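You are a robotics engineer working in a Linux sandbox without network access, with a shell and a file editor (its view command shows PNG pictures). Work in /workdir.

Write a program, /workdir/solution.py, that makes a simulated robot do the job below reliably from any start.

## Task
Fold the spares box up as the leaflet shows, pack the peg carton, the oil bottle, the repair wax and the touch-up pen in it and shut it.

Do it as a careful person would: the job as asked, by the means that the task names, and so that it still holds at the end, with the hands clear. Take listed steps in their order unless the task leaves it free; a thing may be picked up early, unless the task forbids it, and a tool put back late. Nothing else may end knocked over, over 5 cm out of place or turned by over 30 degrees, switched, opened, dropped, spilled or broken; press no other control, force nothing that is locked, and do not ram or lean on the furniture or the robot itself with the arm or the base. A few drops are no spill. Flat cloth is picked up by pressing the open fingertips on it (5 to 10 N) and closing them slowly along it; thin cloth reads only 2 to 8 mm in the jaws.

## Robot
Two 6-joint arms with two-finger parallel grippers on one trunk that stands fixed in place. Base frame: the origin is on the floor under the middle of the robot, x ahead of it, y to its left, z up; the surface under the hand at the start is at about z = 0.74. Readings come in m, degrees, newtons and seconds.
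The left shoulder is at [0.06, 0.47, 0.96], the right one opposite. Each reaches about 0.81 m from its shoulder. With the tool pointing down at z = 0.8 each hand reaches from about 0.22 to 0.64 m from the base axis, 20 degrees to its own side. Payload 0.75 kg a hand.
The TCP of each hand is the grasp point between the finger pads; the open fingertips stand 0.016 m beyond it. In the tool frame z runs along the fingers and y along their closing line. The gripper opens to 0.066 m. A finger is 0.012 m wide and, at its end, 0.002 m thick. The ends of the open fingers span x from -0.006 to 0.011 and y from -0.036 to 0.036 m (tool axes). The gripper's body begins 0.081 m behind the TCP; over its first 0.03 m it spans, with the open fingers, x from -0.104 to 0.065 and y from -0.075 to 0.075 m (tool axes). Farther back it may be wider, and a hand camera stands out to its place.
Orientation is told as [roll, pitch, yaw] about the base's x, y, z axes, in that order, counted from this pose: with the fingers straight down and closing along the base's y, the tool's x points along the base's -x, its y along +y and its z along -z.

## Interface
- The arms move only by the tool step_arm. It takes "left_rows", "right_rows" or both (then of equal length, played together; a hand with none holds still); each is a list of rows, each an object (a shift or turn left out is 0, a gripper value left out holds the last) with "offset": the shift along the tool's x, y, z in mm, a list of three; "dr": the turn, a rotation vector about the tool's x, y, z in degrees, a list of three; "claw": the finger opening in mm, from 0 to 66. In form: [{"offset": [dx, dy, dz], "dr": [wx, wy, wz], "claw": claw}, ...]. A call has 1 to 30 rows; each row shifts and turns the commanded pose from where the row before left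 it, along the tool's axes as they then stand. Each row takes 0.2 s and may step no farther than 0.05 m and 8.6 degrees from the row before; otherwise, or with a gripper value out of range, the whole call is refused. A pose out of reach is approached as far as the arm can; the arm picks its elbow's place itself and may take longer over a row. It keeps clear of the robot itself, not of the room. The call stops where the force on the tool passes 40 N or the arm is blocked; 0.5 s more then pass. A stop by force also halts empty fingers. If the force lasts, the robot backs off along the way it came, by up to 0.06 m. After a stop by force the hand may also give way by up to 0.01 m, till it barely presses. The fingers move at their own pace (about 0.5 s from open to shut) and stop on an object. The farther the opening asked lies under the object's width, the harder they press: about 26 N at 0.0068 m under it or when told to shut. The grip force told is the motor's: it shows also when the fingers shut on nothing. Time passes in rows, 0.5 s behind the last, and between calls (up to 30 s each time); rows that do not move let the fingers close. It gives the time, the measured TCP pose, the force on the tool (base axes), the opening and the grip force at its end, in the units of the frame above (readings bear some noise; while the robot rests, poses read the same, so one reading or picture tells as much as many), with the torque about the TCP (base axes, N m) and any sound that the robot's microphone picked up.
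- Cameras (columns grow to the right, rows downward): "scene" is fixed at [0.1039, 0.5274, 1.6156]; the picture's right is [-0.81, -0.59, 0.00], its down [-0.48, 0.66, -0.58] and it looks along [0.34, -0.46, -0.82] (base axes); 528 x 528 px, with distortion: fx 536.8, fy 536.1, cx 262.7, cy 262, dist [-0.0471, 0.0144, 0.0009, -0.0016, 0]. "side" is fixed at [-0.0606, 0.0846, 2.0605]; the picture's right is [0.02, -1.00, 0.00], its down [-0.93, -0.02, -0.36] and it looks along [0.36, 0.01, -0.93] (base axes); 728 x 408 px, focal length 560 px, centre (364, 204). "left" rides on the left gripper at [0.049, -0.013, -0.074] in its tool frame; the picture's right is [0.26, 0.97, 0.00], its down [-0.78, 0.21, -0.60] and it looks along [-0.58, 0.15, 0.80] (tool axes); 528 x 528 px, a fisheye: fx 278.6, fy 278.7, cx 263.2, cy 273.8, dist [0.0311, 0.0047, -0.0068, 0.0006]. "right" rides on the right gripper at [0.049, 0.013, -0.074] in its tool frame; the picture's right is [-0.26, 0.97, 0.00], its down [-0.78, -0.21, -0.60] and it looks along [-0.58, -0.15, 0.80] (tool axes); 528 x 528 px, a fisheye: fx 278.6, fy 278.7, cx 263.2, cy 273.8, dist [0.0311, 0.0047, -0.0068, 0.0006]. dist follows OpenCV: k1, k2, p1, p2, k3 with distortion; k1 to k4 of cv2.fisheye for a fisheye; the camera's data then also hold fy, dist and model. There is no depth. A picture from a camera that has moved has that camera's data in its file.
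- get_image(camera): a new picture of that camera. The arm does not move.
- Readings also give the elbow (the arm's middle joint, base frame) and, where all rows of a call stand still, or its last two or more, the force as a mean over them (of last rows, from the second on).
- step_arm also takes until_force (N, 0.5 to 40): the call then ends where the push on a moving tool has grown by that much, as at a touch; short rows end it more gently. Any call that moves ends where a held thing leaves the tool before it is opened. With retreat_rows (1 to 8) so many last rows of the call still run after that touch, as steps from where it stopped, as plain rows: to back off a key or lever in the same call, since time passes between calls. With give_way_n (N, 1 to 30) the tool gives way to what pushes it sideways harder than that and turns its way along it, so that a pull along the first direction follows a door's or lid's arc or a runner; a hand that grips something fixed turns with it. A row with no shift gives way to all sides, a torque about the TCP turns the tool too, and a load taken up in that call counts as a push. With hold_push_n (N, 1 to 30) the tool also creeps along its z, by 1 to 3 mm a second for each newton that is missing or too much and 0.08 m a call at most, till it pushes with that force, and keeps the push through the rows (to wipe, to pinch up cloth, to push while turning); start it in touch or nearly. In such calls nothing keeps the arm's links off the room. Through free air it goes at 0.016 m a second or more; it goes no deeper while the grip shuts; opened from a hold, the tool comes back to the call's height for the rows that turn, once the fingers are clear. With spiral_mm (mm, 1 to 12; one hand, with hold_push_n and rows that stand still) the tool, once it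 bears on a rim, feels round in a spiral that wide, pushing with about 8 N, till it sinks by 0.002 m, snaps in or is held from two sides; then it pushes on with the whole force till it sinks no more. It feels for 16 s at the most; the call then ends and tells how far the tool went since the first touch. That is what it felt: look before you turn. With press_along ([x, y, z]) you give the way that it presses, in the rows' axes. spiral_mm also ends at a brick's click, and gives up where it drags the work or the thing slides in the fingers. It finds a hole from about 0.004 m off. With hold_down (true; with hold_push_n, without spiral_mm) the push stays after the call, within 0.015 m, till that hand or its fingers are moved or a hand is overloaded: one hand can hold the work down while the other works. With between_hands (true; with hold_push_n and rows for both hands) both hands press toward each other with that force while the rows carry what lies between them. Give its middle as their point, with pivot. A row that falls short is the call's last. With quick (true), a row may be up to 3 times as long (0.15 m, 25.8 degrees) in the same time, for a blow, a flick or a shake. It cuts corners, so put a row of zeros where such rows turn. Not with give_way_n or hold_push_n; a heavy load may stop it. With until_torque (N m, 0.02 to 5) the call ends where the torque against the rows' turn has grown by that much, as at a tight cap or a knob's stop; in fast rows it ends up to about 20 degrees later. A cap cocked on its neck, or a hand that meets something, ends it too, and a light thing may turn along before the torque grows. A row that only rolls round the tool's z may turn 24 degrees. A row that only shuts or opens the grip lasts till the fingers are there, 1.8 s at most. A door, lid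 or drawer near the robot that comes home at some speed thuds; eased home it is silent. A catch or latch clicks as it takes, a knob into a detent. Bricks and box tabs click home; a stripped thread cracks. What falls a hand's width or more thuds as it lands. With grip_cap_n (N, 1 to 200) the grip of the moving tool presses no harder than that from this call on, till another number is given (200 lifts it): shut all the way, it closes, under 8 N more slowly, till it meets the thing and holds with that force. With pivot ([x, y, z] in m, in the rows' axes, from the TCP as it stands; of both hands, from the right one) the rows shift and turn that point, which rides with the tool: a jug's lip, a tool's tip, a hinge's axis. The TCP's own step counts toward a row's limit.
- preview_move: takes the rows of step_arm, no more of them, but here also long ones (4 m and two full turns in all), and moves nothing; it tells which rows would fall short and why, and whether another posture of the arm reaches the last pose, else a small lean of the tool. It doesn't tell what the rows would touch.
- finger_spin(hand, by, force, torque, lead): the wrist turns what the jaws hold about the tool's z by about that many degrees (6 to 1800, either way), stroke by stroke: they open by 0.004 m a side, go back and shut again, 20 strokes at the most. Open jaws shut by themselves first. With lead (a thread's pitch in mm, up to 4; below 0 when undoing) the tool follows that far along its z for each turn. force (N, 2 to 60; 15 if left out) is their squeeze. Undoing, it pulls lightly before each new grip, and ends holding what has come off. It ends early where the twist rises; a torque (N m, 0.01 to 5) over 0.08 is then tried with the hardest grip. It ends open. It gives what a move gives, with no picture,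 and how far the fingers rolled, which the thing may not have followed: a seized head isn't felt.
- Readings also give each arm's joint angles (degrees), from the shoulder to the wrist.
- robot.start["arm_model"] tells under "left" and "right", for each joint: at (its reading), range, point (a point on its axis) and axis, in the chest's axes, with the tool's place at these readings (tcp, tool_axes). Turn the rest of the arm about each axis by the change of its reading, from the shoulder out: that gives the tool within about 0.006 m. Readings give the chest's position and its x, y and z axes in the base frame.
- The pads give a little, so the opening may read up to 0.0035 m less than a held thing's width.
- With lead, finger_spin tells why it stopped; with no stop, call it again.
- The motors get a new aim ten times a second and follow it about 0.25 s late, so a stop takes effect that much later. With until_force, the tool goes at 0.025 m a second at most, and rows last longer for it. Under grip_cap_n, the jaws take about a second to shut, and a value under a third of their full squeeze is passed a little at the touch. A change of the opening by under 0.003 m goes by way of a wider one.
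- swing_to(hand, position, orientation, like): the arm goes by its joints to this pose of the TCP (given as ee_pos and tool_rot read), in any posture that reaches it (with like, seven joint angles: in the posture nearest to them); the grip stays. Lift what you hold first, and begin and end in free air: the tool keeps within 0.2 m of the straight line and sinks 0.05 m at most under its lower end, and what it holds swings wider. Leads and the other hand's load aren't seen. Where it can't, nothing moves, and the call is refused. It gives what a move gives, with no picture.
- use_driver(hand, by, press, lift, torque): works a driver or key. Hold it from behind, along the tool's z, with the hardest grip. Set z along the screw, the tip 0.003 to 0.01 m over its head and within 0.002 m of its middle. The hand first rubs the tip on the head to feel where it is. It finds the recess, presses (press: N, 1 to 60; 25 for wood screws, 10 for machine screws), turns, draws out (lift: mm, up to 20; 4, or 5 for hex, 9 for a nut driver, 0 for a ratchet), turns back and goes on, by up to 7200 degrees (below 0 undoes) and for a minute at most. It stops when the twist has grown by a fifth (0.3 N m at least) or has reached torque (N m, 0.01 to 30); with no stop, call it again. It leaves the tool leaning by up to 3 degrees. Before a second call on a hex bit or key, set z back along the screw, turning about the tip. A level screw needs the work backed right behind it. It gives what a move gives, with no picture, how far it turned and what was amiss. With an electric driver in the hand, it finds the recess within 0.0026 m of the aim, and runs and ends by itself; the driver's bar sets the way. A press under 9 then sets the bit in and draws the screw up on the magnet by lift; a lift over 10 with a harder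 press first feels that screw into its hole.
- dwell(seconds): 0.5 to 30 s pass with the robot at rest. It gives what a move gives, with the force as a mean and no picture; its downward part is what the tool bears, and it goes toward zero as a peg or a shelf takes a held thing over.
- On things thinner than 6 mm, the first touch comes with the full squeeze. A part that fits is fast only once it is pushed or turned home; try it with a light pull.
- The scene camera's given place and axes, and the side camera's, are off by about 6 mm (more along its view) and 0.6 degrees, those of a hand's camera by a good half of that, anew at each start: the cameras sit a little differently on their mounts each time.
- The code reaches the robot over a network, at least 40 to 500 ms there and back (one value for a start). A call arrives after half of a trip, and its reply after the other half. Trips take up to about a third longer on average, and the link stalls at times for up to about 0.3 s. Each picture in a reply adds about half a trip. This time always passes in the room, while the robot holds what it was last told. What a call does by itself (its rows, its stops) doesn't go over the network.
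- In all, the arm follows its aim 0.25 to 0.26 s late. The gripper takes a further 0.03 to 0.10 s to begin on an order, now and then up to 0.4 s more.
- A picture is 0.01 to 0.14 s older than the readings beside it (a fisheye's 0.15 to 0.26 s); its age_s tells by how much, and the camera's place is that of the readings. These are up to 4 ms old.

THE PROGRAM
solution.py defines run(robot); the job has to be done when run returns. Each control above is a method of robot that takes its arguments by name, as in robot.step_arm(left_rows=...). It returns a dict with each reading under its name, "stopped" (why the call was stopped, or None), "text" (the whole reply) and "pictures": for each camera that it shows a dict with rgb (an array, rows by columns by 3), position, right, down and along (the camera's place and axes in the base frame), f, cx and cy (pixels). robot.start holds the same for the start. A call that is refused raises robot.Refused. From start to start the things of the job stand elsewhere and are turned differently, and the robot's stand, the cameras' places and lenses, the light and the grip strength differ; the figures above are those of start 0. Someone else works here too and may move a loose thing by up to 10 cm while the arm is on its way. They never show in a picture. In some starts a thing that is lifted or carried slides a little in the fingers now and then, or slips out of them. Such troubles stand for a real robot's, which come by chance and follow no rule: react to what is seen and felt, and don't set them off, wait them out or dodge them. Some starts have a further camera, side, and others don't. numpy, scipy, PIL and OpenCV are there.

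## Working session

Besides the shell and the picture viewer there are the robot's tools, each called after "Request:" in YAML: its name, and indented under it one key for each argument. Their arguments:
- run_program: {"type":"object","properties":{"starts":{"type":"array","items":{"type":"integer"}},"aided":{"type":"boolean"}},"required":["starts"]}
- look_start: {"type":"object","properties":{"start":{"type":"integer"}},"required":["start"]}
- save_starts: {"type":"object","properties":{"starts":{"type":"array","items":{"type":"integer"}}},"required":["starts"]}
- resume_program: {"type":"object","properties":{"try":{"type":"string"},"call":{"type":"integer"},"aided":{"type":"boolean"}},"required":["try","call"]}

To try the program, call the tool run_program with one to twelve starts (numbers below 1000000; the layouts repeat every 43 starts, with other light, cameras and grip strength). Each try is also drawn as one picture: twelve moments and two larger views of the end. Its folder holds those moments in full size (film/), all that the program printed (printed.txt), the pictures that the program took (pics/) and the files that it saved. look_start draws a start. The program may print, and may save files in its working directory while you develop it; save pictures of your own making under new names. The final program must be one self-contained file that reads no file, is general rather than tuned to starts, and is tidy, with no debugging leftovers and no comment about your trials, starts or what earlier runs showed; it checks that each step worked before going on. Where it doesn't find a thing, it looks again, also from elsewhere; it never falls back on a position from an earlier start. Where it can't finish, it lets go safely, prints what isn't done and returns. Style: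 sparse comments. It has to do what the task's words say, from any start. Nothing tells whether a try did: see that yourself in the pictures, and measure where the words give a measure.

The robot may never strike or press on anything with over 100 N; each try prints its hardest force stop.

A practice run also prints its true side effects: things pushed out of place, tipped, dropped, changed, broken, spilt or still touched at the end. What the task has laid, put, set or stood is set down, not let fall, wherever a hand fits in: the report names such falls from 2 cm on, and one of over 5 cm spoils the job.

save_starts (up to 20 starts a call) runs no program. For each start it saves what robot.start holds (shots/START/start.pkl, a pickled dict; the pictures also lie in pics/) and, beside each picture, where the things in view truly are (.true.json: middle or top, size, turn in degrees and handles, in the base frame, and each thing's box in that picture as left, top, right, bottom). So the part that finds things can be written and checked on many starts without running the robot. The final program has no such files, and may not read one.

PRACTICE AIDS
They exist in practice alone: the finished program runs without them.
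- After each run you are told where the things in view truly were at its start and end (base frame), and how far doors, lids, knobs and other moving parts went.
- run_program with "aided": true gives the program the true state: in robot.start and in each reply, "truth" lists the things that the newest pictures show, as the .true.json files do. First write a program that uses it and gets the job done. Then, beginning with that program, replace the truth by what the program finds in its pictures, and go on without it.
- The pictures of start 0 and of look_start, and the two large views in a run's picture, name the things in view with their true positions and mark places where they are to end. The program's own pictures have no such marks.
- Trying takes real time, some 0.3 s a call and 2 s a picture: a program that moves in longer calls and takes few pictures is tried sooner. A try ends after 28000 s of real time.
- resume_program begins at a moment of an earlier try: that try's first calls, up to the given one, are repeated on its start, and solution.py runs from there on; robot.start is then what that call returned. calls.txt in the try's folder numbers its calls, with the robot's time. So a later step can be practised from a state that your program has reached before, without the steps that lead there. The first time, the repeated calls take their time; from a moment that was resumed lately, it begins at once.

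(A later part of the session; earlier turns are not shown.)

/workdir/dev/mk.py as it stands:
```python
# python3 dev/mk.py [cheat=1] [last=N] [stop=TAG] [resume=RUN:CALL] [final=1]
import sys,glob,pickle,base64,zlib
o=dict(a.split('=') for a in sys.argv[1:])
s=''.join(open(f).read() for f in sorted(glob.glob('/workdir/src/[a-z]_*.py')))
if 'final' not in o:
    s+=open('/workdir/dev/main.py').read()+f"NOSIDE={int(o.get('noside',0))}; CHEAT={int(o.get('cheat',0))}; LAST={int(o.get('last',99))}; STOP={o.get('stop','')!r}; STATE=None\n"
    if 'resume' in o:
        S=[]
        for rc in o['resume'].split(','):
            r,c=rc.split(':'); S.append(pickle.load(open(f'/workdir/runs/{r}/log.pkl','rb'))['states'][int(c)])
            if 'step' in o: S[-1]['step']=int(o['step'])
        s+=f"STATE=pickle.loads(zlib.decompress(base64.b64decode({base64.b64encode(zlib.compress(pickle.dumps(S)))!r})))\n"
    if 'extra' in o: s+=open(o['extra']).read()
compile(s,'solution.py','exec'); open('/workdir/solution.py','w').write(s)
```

```bash
cd /workdir && cat src/d_rig.py src/g_hands.py; diff /tmp/src_067/h_steps.py src/h_steps.py; diff /tmp/src_067/d_rig.py src/d_rig.py
```

```text
PLATFORM_X, PLATFORM_Z = 0.18, 0.84
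CRUISE, BERTH = 0.88, 0.028


def surface_points(vertices, spacing):
    points = []
    for triangle in vertices[ConvexHull(vertices).simplices]:
        n = int(norm(triangle - np.roll(triangle, 1, 0)).max() / spacing) + 1
        points.append(np.array([(i, j, n - i - j) for i in range(n + 1) for j in range(n + 1 - i)]) @ triangle / n)
    points = np.vstack(points)
    return np.vstack([points[np.unique(np.round(points / spacing), axis=0, return_index=True)[1]], vertices])


FINGERS = np.vstack([surface_points(part, 0.003) for part in hand_parts(1, 0)[:2]])


class Rig:
    """Plans and plays the moves of both arms."""

    def __init__(self, robot):
        self.robot = robot
        self.left, self.right = Arm('left', robot.start), Arm('right', robot.start)
        self.arms = (self.left, self.right)
        self.skins = {(arm, claw): np.vstack([surface_points(part, 0.012) for part in hand_parts(arm.side, claw)])
                      for arm in self.arms for claw in (0, 33, 66)}
        self.obstacles = []
        self.heard = ''

    def other(self, arm):
        return self.right if arm is self.left else self.left

    def skin(self, arm, q, claw):
        tip, axes, _ = arm.forward(q)
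        return self.skins[arm, 33 * round(claw / 33)] @ axes.T + tip

    def clearance(self, arm, steps, *others):
        """The least room that the hand has on its way, less what it should keep free."""
        room = 0.02
        for q, claw, push in steps[::-2]:
            points = self.skin(arm, q, claw)
            told = self.skin(arm, q - arm.error + arm.forward(q)[2] @ push / STIFFNESS, claw)
            body = points[self.skins[arm, 33 * round(claw / 33)][:, 2] < -0.06]
            room = min(room, np.maximum(told[:, 0] - PLATFORM_X, told[:, 2] - PLATFORM_Z).min() - 0.006,
                       body[:, 2].min() - TABLE - 0.006, norm(told - arm.shoulder).min() - 0.13,
                       *[tree.query(points, distance_upper_bound=0.04)[0].min() - margin
                         for tree, margin in (*self.obstacles, *others)])
        return room

    def swept(self, arm, steps=None):
        """What the other hand has to keep clear of."""
        steps = steps or [(arm.joints, arm.claw, arm.push)]
        return cKDTree(np.vstack([self.skin(arm, q, claw) for q, claw, _ in steps[::-2]])), 0.014

    def options(self, arm, plans, *others):
        """For each plan and wrist posture that the arm can follow: its room, its index and its steps."""
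        for index, ways in enumerate(plans):
            starts = [arm.inverse(ways[0].at, ways[0].axes, arm.joints * [1, 1, 1, 0, 0, 1] + [0, 0, 0, 0, pitch, 0])
                      for pitch in (9, -9)]
            for q in {q[4]: q for q in starts if q is not None}.values():
                steps = arm.path(ways, q)
                if steps is not None:
                    elbow, wrist = np.degrees(np.abs([step[0][[2, 4]] for step in steps]).min(0))
                    room = min(self.clearance(arm, steps, *others), (wrist - 12) * MM, (elbow - 22) / 3 * MM)
                    if room > -0.006:
                        yield room, index, steps

    def ranked(self, arm, plans, *others):
        """The plans with good room in their order, then the rest by their room."""
        tight = []
        for option in self.options(arm, plans, *others):
            if option[0] > 0.005:
                yield option
            else:
                tight.append(option)
        yield from sorted(tight, key=lambda option: -option[0])

    def reaches(self, arm, steps):
        rows, last = [], arm.command
        for q, _, push in steps[::-(len(steps) // 30 + 1)][::-1]:
            row, last = arm.row(last, q, push)
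            rows.append(row)
        return 'fall short' not in self.robot.preview_move(**{f'{arm.name}_rows': rows})['text']

    def route(self, arm, goal, claw, card):
        """Waypoints to the given joint angles, over the work and past the other hand: those before the wrist has to
        pass its stretched pose, and the rest."""
        tip = arm.aim()[0]
        end, end_axes, _ = arm.forward(goal)
        best, others = (-np.inf, [], []), (self.swept(self.other(arm)), (card, 0.012))
        for height, back in itertools.product(CRUISE + np.array([-0.04, 0, 0.05, 0.1, 0.14]), (0, 0.04, 0.09)):
            over = [np.array([p[0], p[1] + back * arm.side, max(p[2], height)]) for p in (tip, end)]
            up, down = arm.path([Way(over[0])]), arm.path([Way(over[1])], goal)
            if up is None or down is None:
                continue
            first, last = up[-1][0], down[-1][0]
            flip = [np.r_[(first + last)[:4] / 2, np.sign(q[4]) * 0.35, (first + last)[5] / 2]
                    for q in (first, last) if first[4] * last[4] < 0]
            across = [Way(by_joints=q, claw=claw, pace=40) for q in [*flip, last]]
            ways = [Way(over[0]), *across, Way(end, end_axes)]
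            steps = arm.path(ways)
            if steps is None:
                continue
            crossing = arm.path([replace(way, pace=16) for way in across], first)
            passed = np.vstack([self.skin(arm, q, opening) for q, opening, _ in crossing])
            room = min(self.clearance(arm, steps[1:-1], *others), passed[:, 2].min() - CRUISE + 0.055, 0)
            worth = room + min(card.query(passed, distance_upper_bound=BERTH)[0].min() - BERTH, 0) / 4
            if room > -0.006:
                best = max(best, (worth, ways[:len(flip)], ways[len(flip):]), key=lambda option: option[0])
            if worth == 0:
                break
        return best[1:]

    def swing(self, arm, q):
        """Go by the joints to these angles. Where that is refused, the rows that follow have to do it."""
        told = q - arm.error - arm.sag
        tip, axes, _ = arm.forward(told)
        tcp, angles = tip - axes @ TIP, Rotation.from_matrix(axes @ DOWN).as_euler('xyz', degrees=True)
        try:
            reading = self.robot.swing_to(hand=arm.name, position=tcp.tolist(), orientation=angles.tolist(),
                                          like=np.insert(np.degrees(told) * arm.senses, 2, 0).tolist())
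        except self.robot.Refused:
            return
        arm.joints, arm.command = q, (tcp, axes)
        self.take(reading)

    def begin(self, arm, plans, card, *others, tries=3):
        """Bring the hand to the start of the best plan, and return the rest of that plan."""
        arm.trim = np.zeros(6)
        try:
            for _, index, steps in itertools.islice(self.ranked(arm, plans, self.swept(self.other(arm)), *others), 8):
                before, ways = self.route(arm, *steps[0][:2], card)
                if before and self.reaches(arm, arm.path(before)):
                    self.move({arm: before})
                    self.swing(arm, ways[0].by_joints)
                elif before or not ways:
                    continue
                if self.reaches(arm, arm.path(ways) + steps):
                    self.move({arm: ways})
                    arm.learn_sag()
                    return plans[index][1:]
        except FellShort:
            if not tries:
                raise
            return self.begin(arm, plans, card, *others, tries=tries - 1)
        raise NoRoom(f'the {arm.name} hand has no free way')

    def move(self, plan, **options):
        paths = {arm: arm.path(ways) for arm, ways in plan.items()}
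        if any(steps is None for steps in paths.values()):
            raise Failed('a pose is out of reach')
        count = max(map(len, paths.values())) + 2
        for first in range(0, count, 30):
            rows = {f'{arm.name}_rows': arm.rows((steps + steps[-1:] * count)[first:min(first + 30, count)])
                    for arm, steps in paths.items()}
            self.take(self.robot.step_arm(**rows, **options))

    def dwell(self, seconds):
        self.take(self.robot.dwell(seconds=seconds))

    def take(self, reading):
        for arm in self.arms:
            arm.read(reading)
        self.heard += ' '.join(str(value) for key, value in reading.items() if 'sound' in key or 'heard' in key)
        short = [f'{key}: {value}' for key, value in reading.items() if 'out of reach' in key]
        if reading['stopped'] or short:
            for arm in self.arms:
                arm.take_over()
            raise FellShort(short[0]) if short else Failed(reading['stopped'])

    def bear_down(self, arm):
        """Go deeper till the hand feels that it presses as it should."""
        for _ in range(5):
            missing = -arm.push[2] - arm.force[2]
            if abs(missing - 0.15 * arm.push[2]) < -0.5 * arm.push[2]:
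                break
            arm.trim = arm.trim - arm.forward(arm.joints)[2][:, 2] * missing / STIFFNESS
            self.move({arm: [Way(push=arm.push)]})

    def correct(self, arm, along=np.eye(3), most=6.0):
        """Take up what the fingertips lag behind their aim, as far as so many newtons explain."""
        levers = arm.forward(arm.joints)[2]
        lag = along.T @ along @ (arm.aim()[0] - arm.pose()[0])
        force = along.T @ along @ np.linalg.solve(levers.T / STIFFNESS @ levers + 1e-4 * np.eye(3), lag)
        arm.trim = arm.trim + levers @ force / max(1, norm(force) / most) / STIFFNESS


FRONT = ('front', 'rim', 'inner', 'near tab', 'far tab')
AT_HAND, AFAR = (150, 180), (240, 270)


class Hands:
    """What the steps have in common: how the hands hold, touch, leave and look at the box."""

    def __init__(self, robot):
        self.rig = Rig(robot)
        self.left, self.right = self.rig.arms
        self.eyes = Eyes(self.rig)
        self.move = self.rig.move
        self.table = self.task = None
        self.spares = {}

    @property
    def box(self):
        return self.eyes.box

    def begin(self, arm, plans, *others):
        return self.rig.begin(arm, list(plans), self.box.raised()[0], *others)

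    def hand(self, arm, lean, tilt=0, spin=0):
        """Axes of a hand that leans to its own side, tilts to the far side and closes along the box's x."""
        return self.box.axes @ ry(tilt) @ rx(-arm.side * lean) @ rz(spin - arm.side * 90) @ DOWN

    def corner(self, axes, claw=0, toward=(0, 0, 0)):
        """From the lowest corner of the fingertip that lies that way to the middle between the tips."""
        return (axes[:, 0] * np.clip(axes[2, 0] * 20, -1, 1) * 5.5
                - axes[:, 1] * np.sign(axes[:, 1] @ self.box.axes @ toward) * claw / 2) * MM

    def touch(self, axes, box, panel, x, y, force=0.0, claw=0, finger=0):
        """A finger (or both, shut) at the outside of a panel, its tip over the given point of it."""
        rot = box.frames()[panel][0]
        points = FINGERS[FINGERS[:, 1] * finger >= 0] @ axes.T @ rot / MM + [x, y, 0]
        tip = box.on(panel, x, y, -CARD / 2 - points[inside(PANELS[panel][3], points, 1), 2].max())
        return Way(tip - axes[:, 1] * finger * claw / 2 * MM, axes, claw, rot[:, 2] * force)

    def about(self, pivot, out, axes, radius, angle, inward=0.0, onward=0.0):
        """A fingertip at a panel that stands at that angle about a crease, pushing toward and round it."""
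        radial, tangent = np.array(out) * cos(angle) + UP * sin(angle), UP * cos(angle) - np.array(out) * sin(angle)
        return Way(self.box.at(*(pivot + radial * radius)) + self.corner(axes, OPEN, out), axes, OPEN,
                   self.box.axes @ (onward * tangent - inward * radial), pace=10)

    def holds(self, arm, spots, force=15, leans=(36, 43, 28, 50), spins=(0,), height=CARD):
        plans = []
        for (x, y), spin, lean, tilt in itertools.product(spots, spins, leans, (0, -10, -20, 10, -30)):
            axes = self.hand(arm, lean, tilt, spin)
            spot = self.box.at(x, y, height) + self.corner(axes)
            plans.append([Way(spot + 0.03 * UP, axes, 0), Way(spot, pace=8), Way(push=-force * UP, rows=2)])
        return plans

    def clear_of(self, holds):
        """The raised card, but for the front wall where that is what the hand is to hold."""
        at_front = abs(self.box.local(holds[0][1].at)[1] - HALF_Y) < 15
        return self.box.raised(*FRONT * int(at_front))

    def press(self, arm, holds, *others):
        self.move({arm: self.begin(arm, holds, self.clear_of(holds), *others)})
        self.rig.bear_down(arm)

    def side_by_side(self, arm, plans, holds):
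        """The most room that the working and the holding hand can have, and the space that the first then sweeps."""
        rig, best = self.rig, (-1, None)
        for own, _, steps in itertools.islice(rig.ranked(arm, plans), 6):
            swept = rig.swept(arm, steps)
            for room, _, _ in rig.options(rig.other(arm), holds, swept, self.clear_of(holds)):
                best = max(best, (min(own, room), swept), key=lambda option: option[0])
                if room > min(own, 0.005):
                    break
            if best[0] >= min(own, 0.005):
                break
        return best

    def work(self, arm, plans, holds):
        """Hold the card down with the other hand, where it leaves room, and bring this one to its work."""
        self.task = arm, plans, holds
        _, swept = self.side_by_side(arm, plans(), holds())
        if swept is None:
            raise NoRoom('the hands have no room side by side')
        self.make_way(arm)
        self.press(self.rig.other(arm), holds(), swept)
        self.eyes.glance(arm)
        return self.begin(arm, plans())

    def room_at(self, place, arm, plans, holds):
        """The room that the hands would have for their work with the box at another place."""
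        box, self.eyes.box = self.box, Box(*place, self.box.folds)
        room, _ = self.side_by_side(arm, plans(), holds())
        self.eyes.box = box
        return room

    def leave(self, arm):
        """Ease off, let go and draw the hand up."""
        tip, axes = arm.pose()
        let_go = [Way(), Way(claw=min(arm.width + 24, OPEN), rows=3)] if arm.width > arm.claw + 1.2 else []
        if not let_go and tip[2] > TABLE + 0.065:
            return
        arm.trim = np.zeros(6)
        home = unit(arm.shoulder - tip)
        for start, way in itertools.product((tip, tip + 0.004 * home, arm.aim()[0]), (UP, UP - axes[:, 2], UP + home)):
            ways = [Way(start, rows=2), *let_go, Way(start + way / way[2] * 0.02, pace=10),
                    Way(start + way / way[2] * max(0.02, TABLE + 0.075 - start[2]))]
            if arm.path(ways):
                return self.move({arm: ways})

    def views(self, arm, distances, heights=(125, 170, 215)):
        options = [option for xs in ((-10, -50), (-110,))
                   for option in itertools.product(heights, distances, xs, (0, -15), (20, 32))]
        return [[Way(self.box.at(x, y * arm.side, z), self.hand(arm, lean, tilt), OPEN)]
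                for z, y, x, tilt, lean in options]

    def make_way(self, arm, distances=AT_HAND):
        self.begin(arm, self.views(arm, distances), (self.box.raised()[0], 0.03))

    def inspect(self):
        """Take the hands off the box and see where it is and how its panels stand."""
        for tries in (2, 1, 0):
            try:
                for arm in sorted(self.rig.arms, key=lambda arm: -arm.tcp[2]):
                    self.leave(arm)
                for arm in sorted(self.rig.arms, key=lambda arm: -arm.tcp[2], reverse=tries == 1):
                    self.make_way(arm)
                return self.eyes.look()
            except Failed:
                if not tries:
                    raise
214,215c214,219
<                   (77, 65, 20, 22, -4, -2), (54, 59, 46, 12, -3, -5), (43, 49, 46, 6, -2, -9), (45, 38, 44, 3, 0, -11),
<                   (50, 27, 30, 2, 0, -11), (54, 18, 25, 1, 0, -10), (56, 10, 23, 0, 0, -7), (73.5, 11, 0, 0, 0, 0)]
---
>                   (77, 65, 20, 22, -4, -2), (54, 59, 46, 12, -3, -5), (43, 49, 46, 6, -2, -9), (45, 38, 44, 3, 0, -11)]
>         if self.box.folds['rim'] + self.box.folds['inner'] > 85:
>             # The inner wall lies on the ears already, so the outer finger has to stand the front wall up.
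>             stages = [(85, 100, 66, 36, 0, 0), (78, 67, 66, 36, 0, 0), (50, 67, 66, 36, -2, 0), (27, 66, 66, 36, -3, 0),
>                       (38, 50, 46, 22, -3, 0), (43, 38, 38, 12, -2, -6)]
>         stages += [(50, 27, 30, 2, 0, -11), (54, 18, 25, 1, 0, -10), (56, 10, 23, 0, 0, -7), (73.5, 11, 0, 0, 0, 0)]
226c230
<             self.move({L: [replace(ways[-1], at=None, push=(0, 0, 0)), ways[-1]]})
---
>             self.move({L: [Way(push=-3 * UP, rows=3), replace(ways[-1], at=None, push=(0, 0, 0)), ways[-1]]})
4c4
< CRUISE = 0.88
---
> CRUISE, BERTH = 0.88, 0.028
91c91
<         best, others = (-0.006, [], []), (self.swept(self.other(arm)), (card, 0.012))
---
>         best, others = (-np.inf, [], []), (self.swept(self.other(arm)), (card, 0.012))
105,108c105,111
<             low = min(self.skin(arm, q, opening)[:, 2].min() for q, opening, _ in arm.path(across, first))
<             room = min(self.clearance(arm, steps[1:-1], *others), low - CRUISE + 0.055)
<             best = max(best, (room, ways[:len(flip)], ways[len(flip):]), key=lambda option: option[0])
<             if room > 0:
---
>             crossing = arm.path([replace(way, pace=16) for way in across], first)
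>             passed = np.vstack([self.skin(arm, q, opening) for q, opening, _ in crossing])
>             room = min(self.clearance(arm, steps[1:-1], *others), passed[:, 2].min() - CRUISE + 0.055, 0)
>             worth = room + min(card.query(passed, distance_upper_bound=BERTH)[0].min() - BERTH, 0) / 4
>             if room > -0.006:
>                 best = max(best, (worth, ways[:len(flip)], ways[len(flip):]), key=lambda option: option[0])
>             if worth == 0:
```

```bash
cd /workdir && ls runs | tail -40; ls runs/069_start99; head -c 1500 runs/069_start99/calls.txt; grep -c . runs/069_start99/calls.txt; grep -n -i click runs/06[789]_start*/calls.txt | head -40
```

```text
062_start32
062_start33
062_start34
062_start35
063_start28
063_start30
064_start30
065_start30
066_start30
067_start36
067_start37
067_start38
067_start39
067_start40
067_start41
067_start42
067_start71
068_start73
068_start86
068_start87
068_start88
068_start89
068_start90
068_start91
068_start92
069_start100
069_start93
069_start94
069_start95
069_start96
069_start97
069_start98
069_start99
070_start100
070_start40
070_start41
070_start98
071_start98
072_start100
073_start100
calls.txt
film
film.png
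pics
printed.txt
solution.py
1 0.2 s preview_move
2 2.7 s step_arm
3 2.9 s get_image
4 3.2 s preview_move
5 6.0 s step_arm
6 6.2 s get_image
7 6.5 s preview_move
8 9.2 s step_arm
9 9.4 s get_image
10 9.7 s preview_move
11 13.0 s step_arm
12 13.2 s get_image
13 13.6 s preview_move
14 16.7 s step_arm
15 16.9 s get_image
16 17.3 s preview_move
17 21.0 s step_arm
18 21.2 s get_image
19 21.5 s preview_move
20 25.1 s step_arm
21 25.2 s get_image
22 25.6 s preview_move
23 29.5 s step_arm
24 29.7 s get_image
25 30.0 s preview_move
26 33.4 s step_arm
27 33.5 s get_image
28 33.9 s get_image
29 34.2 s get_image
30 34.5 s preview_move
31 36.4 s step_arm
32 36.6 s get_image
33 37.0 s preview_move
34 39.3 s step_arm
35 39.5 s get_image
36 39.8 s preview_move
37 42.3 s step_arm
38 42.5 s get_image
39 42.8 s preview_move
40 45.3 s step_arm
41 45.5 s get_image
42 45.9 s preview_move
43 49.0 s step_arm
44 49.2 s get_image
45 49.6 s preview_move
46 52.9 s step_arm
47 53.1 s get_image
48 53.4 s preview_move
49 56.1 s step_arm
50 56.3 s get_image
51 56.7 s preview_move
52 60.4 s step_arm
53 60.6 s get_image
54 61.0 s preview_move
55 63.7 s step_arm
56 64.0 s get_image
57 64.3 s preview_move
58 68.8 s step_arm
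59 69.0 s get_image
60 69.4 s get_image
61 69.7 s get_image
62 100.0 s preview_move
63 102.9 s step_arm
64 105.2 s step_arm
65 105.5 s preview_move
66 108.2 s step_arm
67 110.5 s step_arm
68 114.0 s step_arm
69 116.6 s step_arm
70 118.9 s step_arm
71 119.1 s preview_move
72 121.4 s step_arm
73 121.7 s preview_move
74 12715
```

```bash
cd /workdir && for d in runs/0[56]*_start*; do if [ -f $d/trace.txt ]; then echo "$d: $(grep -B4 -m1 click $d/trace.txt | cut -c1-60 | tr '\n' ';' | sed 's/|R[^;]*;/;/g')"; fi; done | grep '#' | tail -30
```

```text
runs/055_start2: #474 t780 L-16,71,13 aim-8,75,18 w8.5 F-1,2,12;#475 t782 L-9,71,5 aim-8,69,13 w22.6 F-1,-2,9;#476 t786 L-9,72,5 aim-3,74,14 w8.5 F2,-5,10;#477 t788 L-4,71,5 aim-3,68,13 w22.6 F-1,2,2;#478 t792 L-4,71,5 aim-1,73,10 w8.5 F0,0,11;
runs/055_start3: #315 t562 L-5,73,2 aim-1,72,11 w8.5 F0,-1,8;#316 t564 L-1,73,2 aim-1,67,11 w22.0 F-4,7,5;#317 t568 L-1,74,2 aim-1,73,7 w8.5 F4,-6,10;#318 t570 L0,74,2 aim-1,67,11 w22.0 F-2,7,4;#319 t574 L0,74,2 aim2,71,14 w8.6 F1,-2,4;
runs/055_start5: #358 t624 L0,76,1 aim-3,68,11 w21.8 F1,-1,9;#359 t627 L-1,72,1 aim1,70,10 w8.8 F1,-2,11;#360 t630 L3,73,1 aim0,65,11 w21.8 F1,-2,8;#361 t634 L3,72,1 aim3,69,6 w8.5 F-3,5,16;#362 t636 L6,71,2 aim1,64,11 w22.4 F-2,6,2;
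runs/055_start6: #387 t664 L-10,70,9 aim-5,75,14 w8.6 F0,-1,14;#388 t666 L-5,74,1 aim-5,69,11 w22.3 F-2,1,4;#389 t670 L-6,70,2 aim-5,72,10 w8.6 F-1,1,12;#390 t672 L-4,73,1 aim-5,67,11 w21.7 F-3,5,8;#391 t676 L-5,71,1 aim-5,70,6 w8.6 F-1,2,14;
runs/055_start7: #313 t643 L-4,74,3 aim-3,72,12 w8.6 F3,-5,9;#314 t645 L-2,74,3 aim-3,66,12 w22.1 F-2,6,6;#315 t649 L-2,73,3 aim-3,71,8 w8.6 F-2,1,14;#316 t652 L0,73,3 aim-3,65,12 w22.1 F-3,7,6;#317 t656 L0,74,4 aim0,71,15 w8.6 F2,-2,7;
runs/055_start9: #341 t690 L-12,64,11 aim-3,66,17 w25.5 F-2,0,6;#342 t692 L-12,63,10 aim-3,67,12 w25.5 F-2,0,12;#343 t696 L-12,72,10 aim-4,74,16 w8.7 F1,-3,10;#344 t698 L-5,72,4 aim-4,68,12 w22.0 F0,1,6;#345 t702 L-4,72,4 aim1,72,13 w8.7 F-1,-1,9;
runs/057_start11: #350 t754 L-5,149,123 aim-5,149,125 w66.0 F0,-1,-1;#352 t761 L-5,149,124 aim-5,149,125 w66.0 F2,0,-1;press_front;#357 t766 L-3,65,83 aim-1,66,83 w0.0 F-3,3,0;#358 t768 L-2,67,52 aim-1,66,53 w0.0 F-1,1,23;
runs/057_start13: #402 t893 L-6,72,4 aim-5,69,11 w23.2 F-3,6,4;#403 t897 L-7,71,4 aim-1,72,13 w8.4 F-1,1,8;#404 t899 L-2,70,4 aim-1,66,11 w22.0 F-2,4,5;#405 t904 L-2,71,4 aim0,71,9 w8.4 F3,-5,12;#406 t906 L1,70,4 aim0,65,11 w21.8 F0,-2,8;
runs/057_start14: #332 t796 L-10,72,2 aim-6,70,11 w22.4 F1,-2,4;#333 t800 L-10,72,2 aim-4,74,11 w8.7 F0,-1,6;#334 t803 L-6,71,2 aim-4,68,11 w22.7 F-3,7,1;#335 t808 L-6,73,2 aim-3,74,7 w8.7 F1,0,11;#336 t811 L-5,73,2 aim-3,68,11 w22.6 F-3,7,2;
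runs/057_start15: #374 t774 L-11,64,9 aim-2,66,16 w24.9 F-4,5,4;#375 t776 L-11,64,8 aim-2,66,11 w25.4 F-4,3,9;#376 t780 L-11,72,8 aim-3,73,14 w8.6 F0,0,10;#377 t782 L-4,69,4 aim-3,67,11 w22.6 F0,-1,1;#378 t786 L-4,73,4 aim0,73,13 w8.7 F2,-2,4;
runs/057_start16: #362 t822 L-13,71,10 aim-4,75,15 w8.4 F-1,-4,16;#363 t825 L-8,72,2 aim-4,69,11 w22.6 F1,-3,9;#364 t829 L-7,71,3 aim0,73,11 w8.7 F0,-2,9;#365 t832 L-3,71,2 aim0,68,11 w22.2 F2,-3,8;#366 t836 L-4,72,2 aim0,73,7 w8.7 F0,2,13;
runs/057_start18: #371 t804 L-12,72,12 aim-5,74,16 w8.4 F0,-3,10;#372 t807 L-5,72,5 aim-5,68,12 w22.6 F0,1,6;#373 t811 L-6,72,6 aim-2,74,14 w8.7 F2,-4,5;#374 t814 L-2,72,6 aim-1,68,12 w22.3 F-2,4,5;#375 t818 L-4,72,6 aim-1,71,11 w8.7 F-1,2,11;
runs/057_start19: #372 t842 L-6,152,123 aim-7,152,125 w66.0 F0,0,-1;#374 t850 L-6,152,124 aim-7,152,125 w66.0 F2,0,-1;press_front;#379 t856 L1,66,83 aim-1,67,83 w0.0 F-3,4,-1;#380 t859 L-2,67,51 aim-2,67,53 w0.0 F-2,1,26;
runs/059_start17: #345 t650 L-11,73,9 aim-3,75,15 w8.6 F-4,5,17;#346 t652 L-7,74,3 aim-3,69,12 w22.0 F-2,6,7;#347 t656 L-6,73,3 aim-1,75,12 w8.6 F2,-5,9;#348 t658 L-4,75,3 aim-1,70,12 w22.0 F-1,1,8;#349 t662 L-4,73,3 aim-1,75,8 w8.6 F2,-6,14;
runs/059_start43: #360 t601 L-18,74,5 aim-7,77,11 w8.4 F-2,2,17;#361 t603 L-13,72,5 aim-8,71,12 w22.7 F-1,1,10;#362 t607 L-14,74,5 aim-7,77,14 w8.7 F3,-5,8;#363 t609 L-9,75,5 aim-7,71,12 w22.7 F-1,2,11;#364 t613 L-10,73,5 aim-6,75,10 w8.7 F0,1,14;
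runs/059_start44: #334 t583 L-13,71,6 aim-4,73,12 w8.4 F-1,1,14;#335 t585 L-10,72,4 aim-4,68,12 w22.1 F-2,3,12;#336 t589 L-10,71,4 aim-3,74,13 w8.6 F2,-5,9;#337 t591 L-8,72,3 aim-3,68,12 w22.4 F-3,5,12;#338 t595 L-8,71,4 aim-3,74,8 w8.6 F1,-1,15;
runs/059_start45: #435 t746 L-11,71,6 aim-5,74,15 w8.6 F1,-2,8;#436 t749 L-6,72,6 aim-4,68,13 w21.5 F0,0,7;#437 t752 L-5,72,6 aim-1,73,11 w8.6 F-1,2,13;#438 t755 L-3,72,6 aim-3,68,13 w22.1 F1,1,5;#439 t759 L-3,72,6 aim3,72,18 w8.6 F2,-6,5;
runs/059_start47: #397 t697 L-18,72,5 aim-8,75,11 w8.5 F-3,5,15;#398 t699 L-11,72,5 aim-8,69,13 w22.9 F-1,0,6;#399 t703 L-11,73,5 aim-6,75,14 w8.6 F3,-3,9;#400 t705 L-9,73,5 aim-6,69,13 w22.4 F-2,7,5;#401 t709 L-10,73,5 aim-6,75,10 w8.6 F2,-3,12;
runs/059_start51: #363 t699 L-18,73,5 aim-10,77,11 w8.6 F-3,4,14;#364 t701 L-13,73,5 aim-9,71,13 w22.0 F0,-1,9;#365 t705 L-13,72,5 aim-6,75,14 w8.6 F1,-2,10;#366 t708 L-8,74,5 aim-6,70,13 w22.0 F0,1,10;#367 t709 L-10,73,6 aim-11,72,5 w8.3 F-1,4,1;
runs/059_start53: #371 t718 L-13,71,12 aim-6,75,17 w8.3 F-2,0,12;#372 t720 L-7,72,5 aim-6,69,12 w22.4 F0,0,9;#373 t724 L-6,71,5 aim-1,71,14 w8.7 F-1,-1,8;#374 t726 L-2,70,5 aim-1,65,12 w22.3 F-2,5,6;#375 t730 L-2,70,5 aim0,68,10 w8.7 F-2,3,13;
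runs/059_start55: #378 t672 L2,150,125 aim-2,146,125 w65.9 F0,2,-1;#380 t674 L1,150,126 aim-2,146,125 w65.9 F0,2,0;press_front;#385 t680 L-3,66,81 aim-1,65,83 w0.0 F2,-2,0;#386 t682 L-2,69,51 aim-1,65,53 w0.0 F0,0,22;
runs/060_start46: #317 t603 L-16,64,7 aim-3,67,17 w26.2 F-8,9,9;#318 t604 L-16,64,7 aim-3,67,12 w26.2 F-9,11,14;#319 t608 L-16,73,6 aim-5,75,13 w8.8 F-4,3,14;#320 t611 L-9,72,2 aim-5,69,12 w22.0 F-5,9,6;#321 t615 L-9,73,3 aim-3,76,11 w8.8 F0,-1,10;
runs/060_start48: #332 t586 L-10,73,2 aim-3,74,11 w8.6 F-1,0,11;#333 t589 L-7,72,2 aim-4,69,12 w22.4 F-2,3,4;#334 t593 L-7,73,1 aim-3,76,7 w8.6 F3,-7,13;#335 t595 L-4,75,2 aim-3,70,12 w22.4 F-3,8,3;#336 t599 L-4,73,2 aim2,72,14 w8.8 F1,0,8;
runs/060_start49: #336 t641 L-6,83,70 aim-3,84,75 w65.9 F0,0,-1;#338 t646 L-7,148,124 aim-6,149,125 w65.9 F-1,1,0;press_front;#343 t650 L-3,64,82 aim0,66,83 w0.0 F-2,3,0;#344 t653 L-2,65,51 aim0,66,53 w0.0 F-1,-1,22;
runs/060_start50: #330 t601 L-2,149,125 aim-3,149,125 w65.5 F-1,-1,-1;#332 t604 L-2,149,125 aim-3,149,125 w65.5 F0,0,0;press_front;#337 t607 L-2,64,82 aim0,65,83 w0.0 F-3,4,0;#338 t609 L-1,65,52 aim0,65,53 w0.0 F1,-4,21;
runs/060_start52: #342 t584 L-11,73,11 aim-3,74,17 w8.4 F-4,6,16;#343 t586 L-6,69,5 aim-3,68,12 w21.6 F0,0,8;#344 t590 L-6,72,5 aim0,74,14 w8.6 F2,-7,8;#345 t592 L-2,73,5 aim0,69,12 w22.6 F-2,5,2;#346 t596 L-2,72,5 aim0,74,10 w8.6 F4,-7,11;
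runs/060_start54: #344 t584 L-13,72,10 aim-5,74,16 w8.5 F-1,2,12;#345 t586 L-7,72,3 aim-4,68,12 w21.9 F-3,7,8;#346 t590 L-7,72,4 aim-2,74,12 w8.5 F2,-2,9;#347 t592 L-4,73,4 aim-2,68,12 w22.3 F-3,6,3;#348 t596 L-5,72,4 aim-2,73,9 w8.5 F1,-1,12;
runs/060_start56: #337 t690 L-13,70,9 aim-5,74,16 w8.5 F-1,0,15;#338 t692 L-8,72,4 aim-5,69,12 w21.4 F-1,2,10;#339 t697 L-8,71,4 aim-1,73,13 w8.7 F-1,0,13;#340 t699 L-5,72,4 aim-2,68,12 w22.8 F-1,2,9;#341 t704 L-5,71,4 aim-1,72,9 w8.7 F-3,4,16;
runs/060_start62: #347 t660 L-16,72,10 aim-4,74,16 w8.4 F-2,2,14;#348 t662 L-9,71,3 aim-4,68,12 w22.9 F1,-2,9;#349 t666 L-9,72,4 aim-1,73,12 w8.7 F3,-6,8;#350 t669 L-7,73,4 aim-1,67,12 w22.3 F-1,3,5;#351 t673 L-7,72,4 aim-1,73,9 w8.7 F0,-1,12;
runs/063_start30: #374 t778 L-13,72,11 aim-5,73,17 w8.5 F-7,9,16;#375 t780 L-7,71,4 aim-5,67,12 w21.8 F-1,5,6;#376 t784 L-6,73,5 aim-3,73,13 w8.5 F1,-2,7;#377 t787 L-4,72,4 aim-3,67,12 w22.2 F-2,7,4;#378 t791 L-3,73,5 aim-2,73,9 w8.5 F2,-1,12;
```

```bash
cd /workdir && python3 dev/mk.py final=1 && python3 dev/lint.py; awk 'length>120{print FILENAME": "FNR": "length}' solution.py; wc -l solution.py; diff solution.py dev/final_067.py | wc -l
```

```text
once ['run']
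attrs never read set()
correct {'self'}
touch {'self'}
grasp {'self'}
1835 lines; >120: 0 max 120
3 blanks []
no gap [194]
1834 solution.py
35
```

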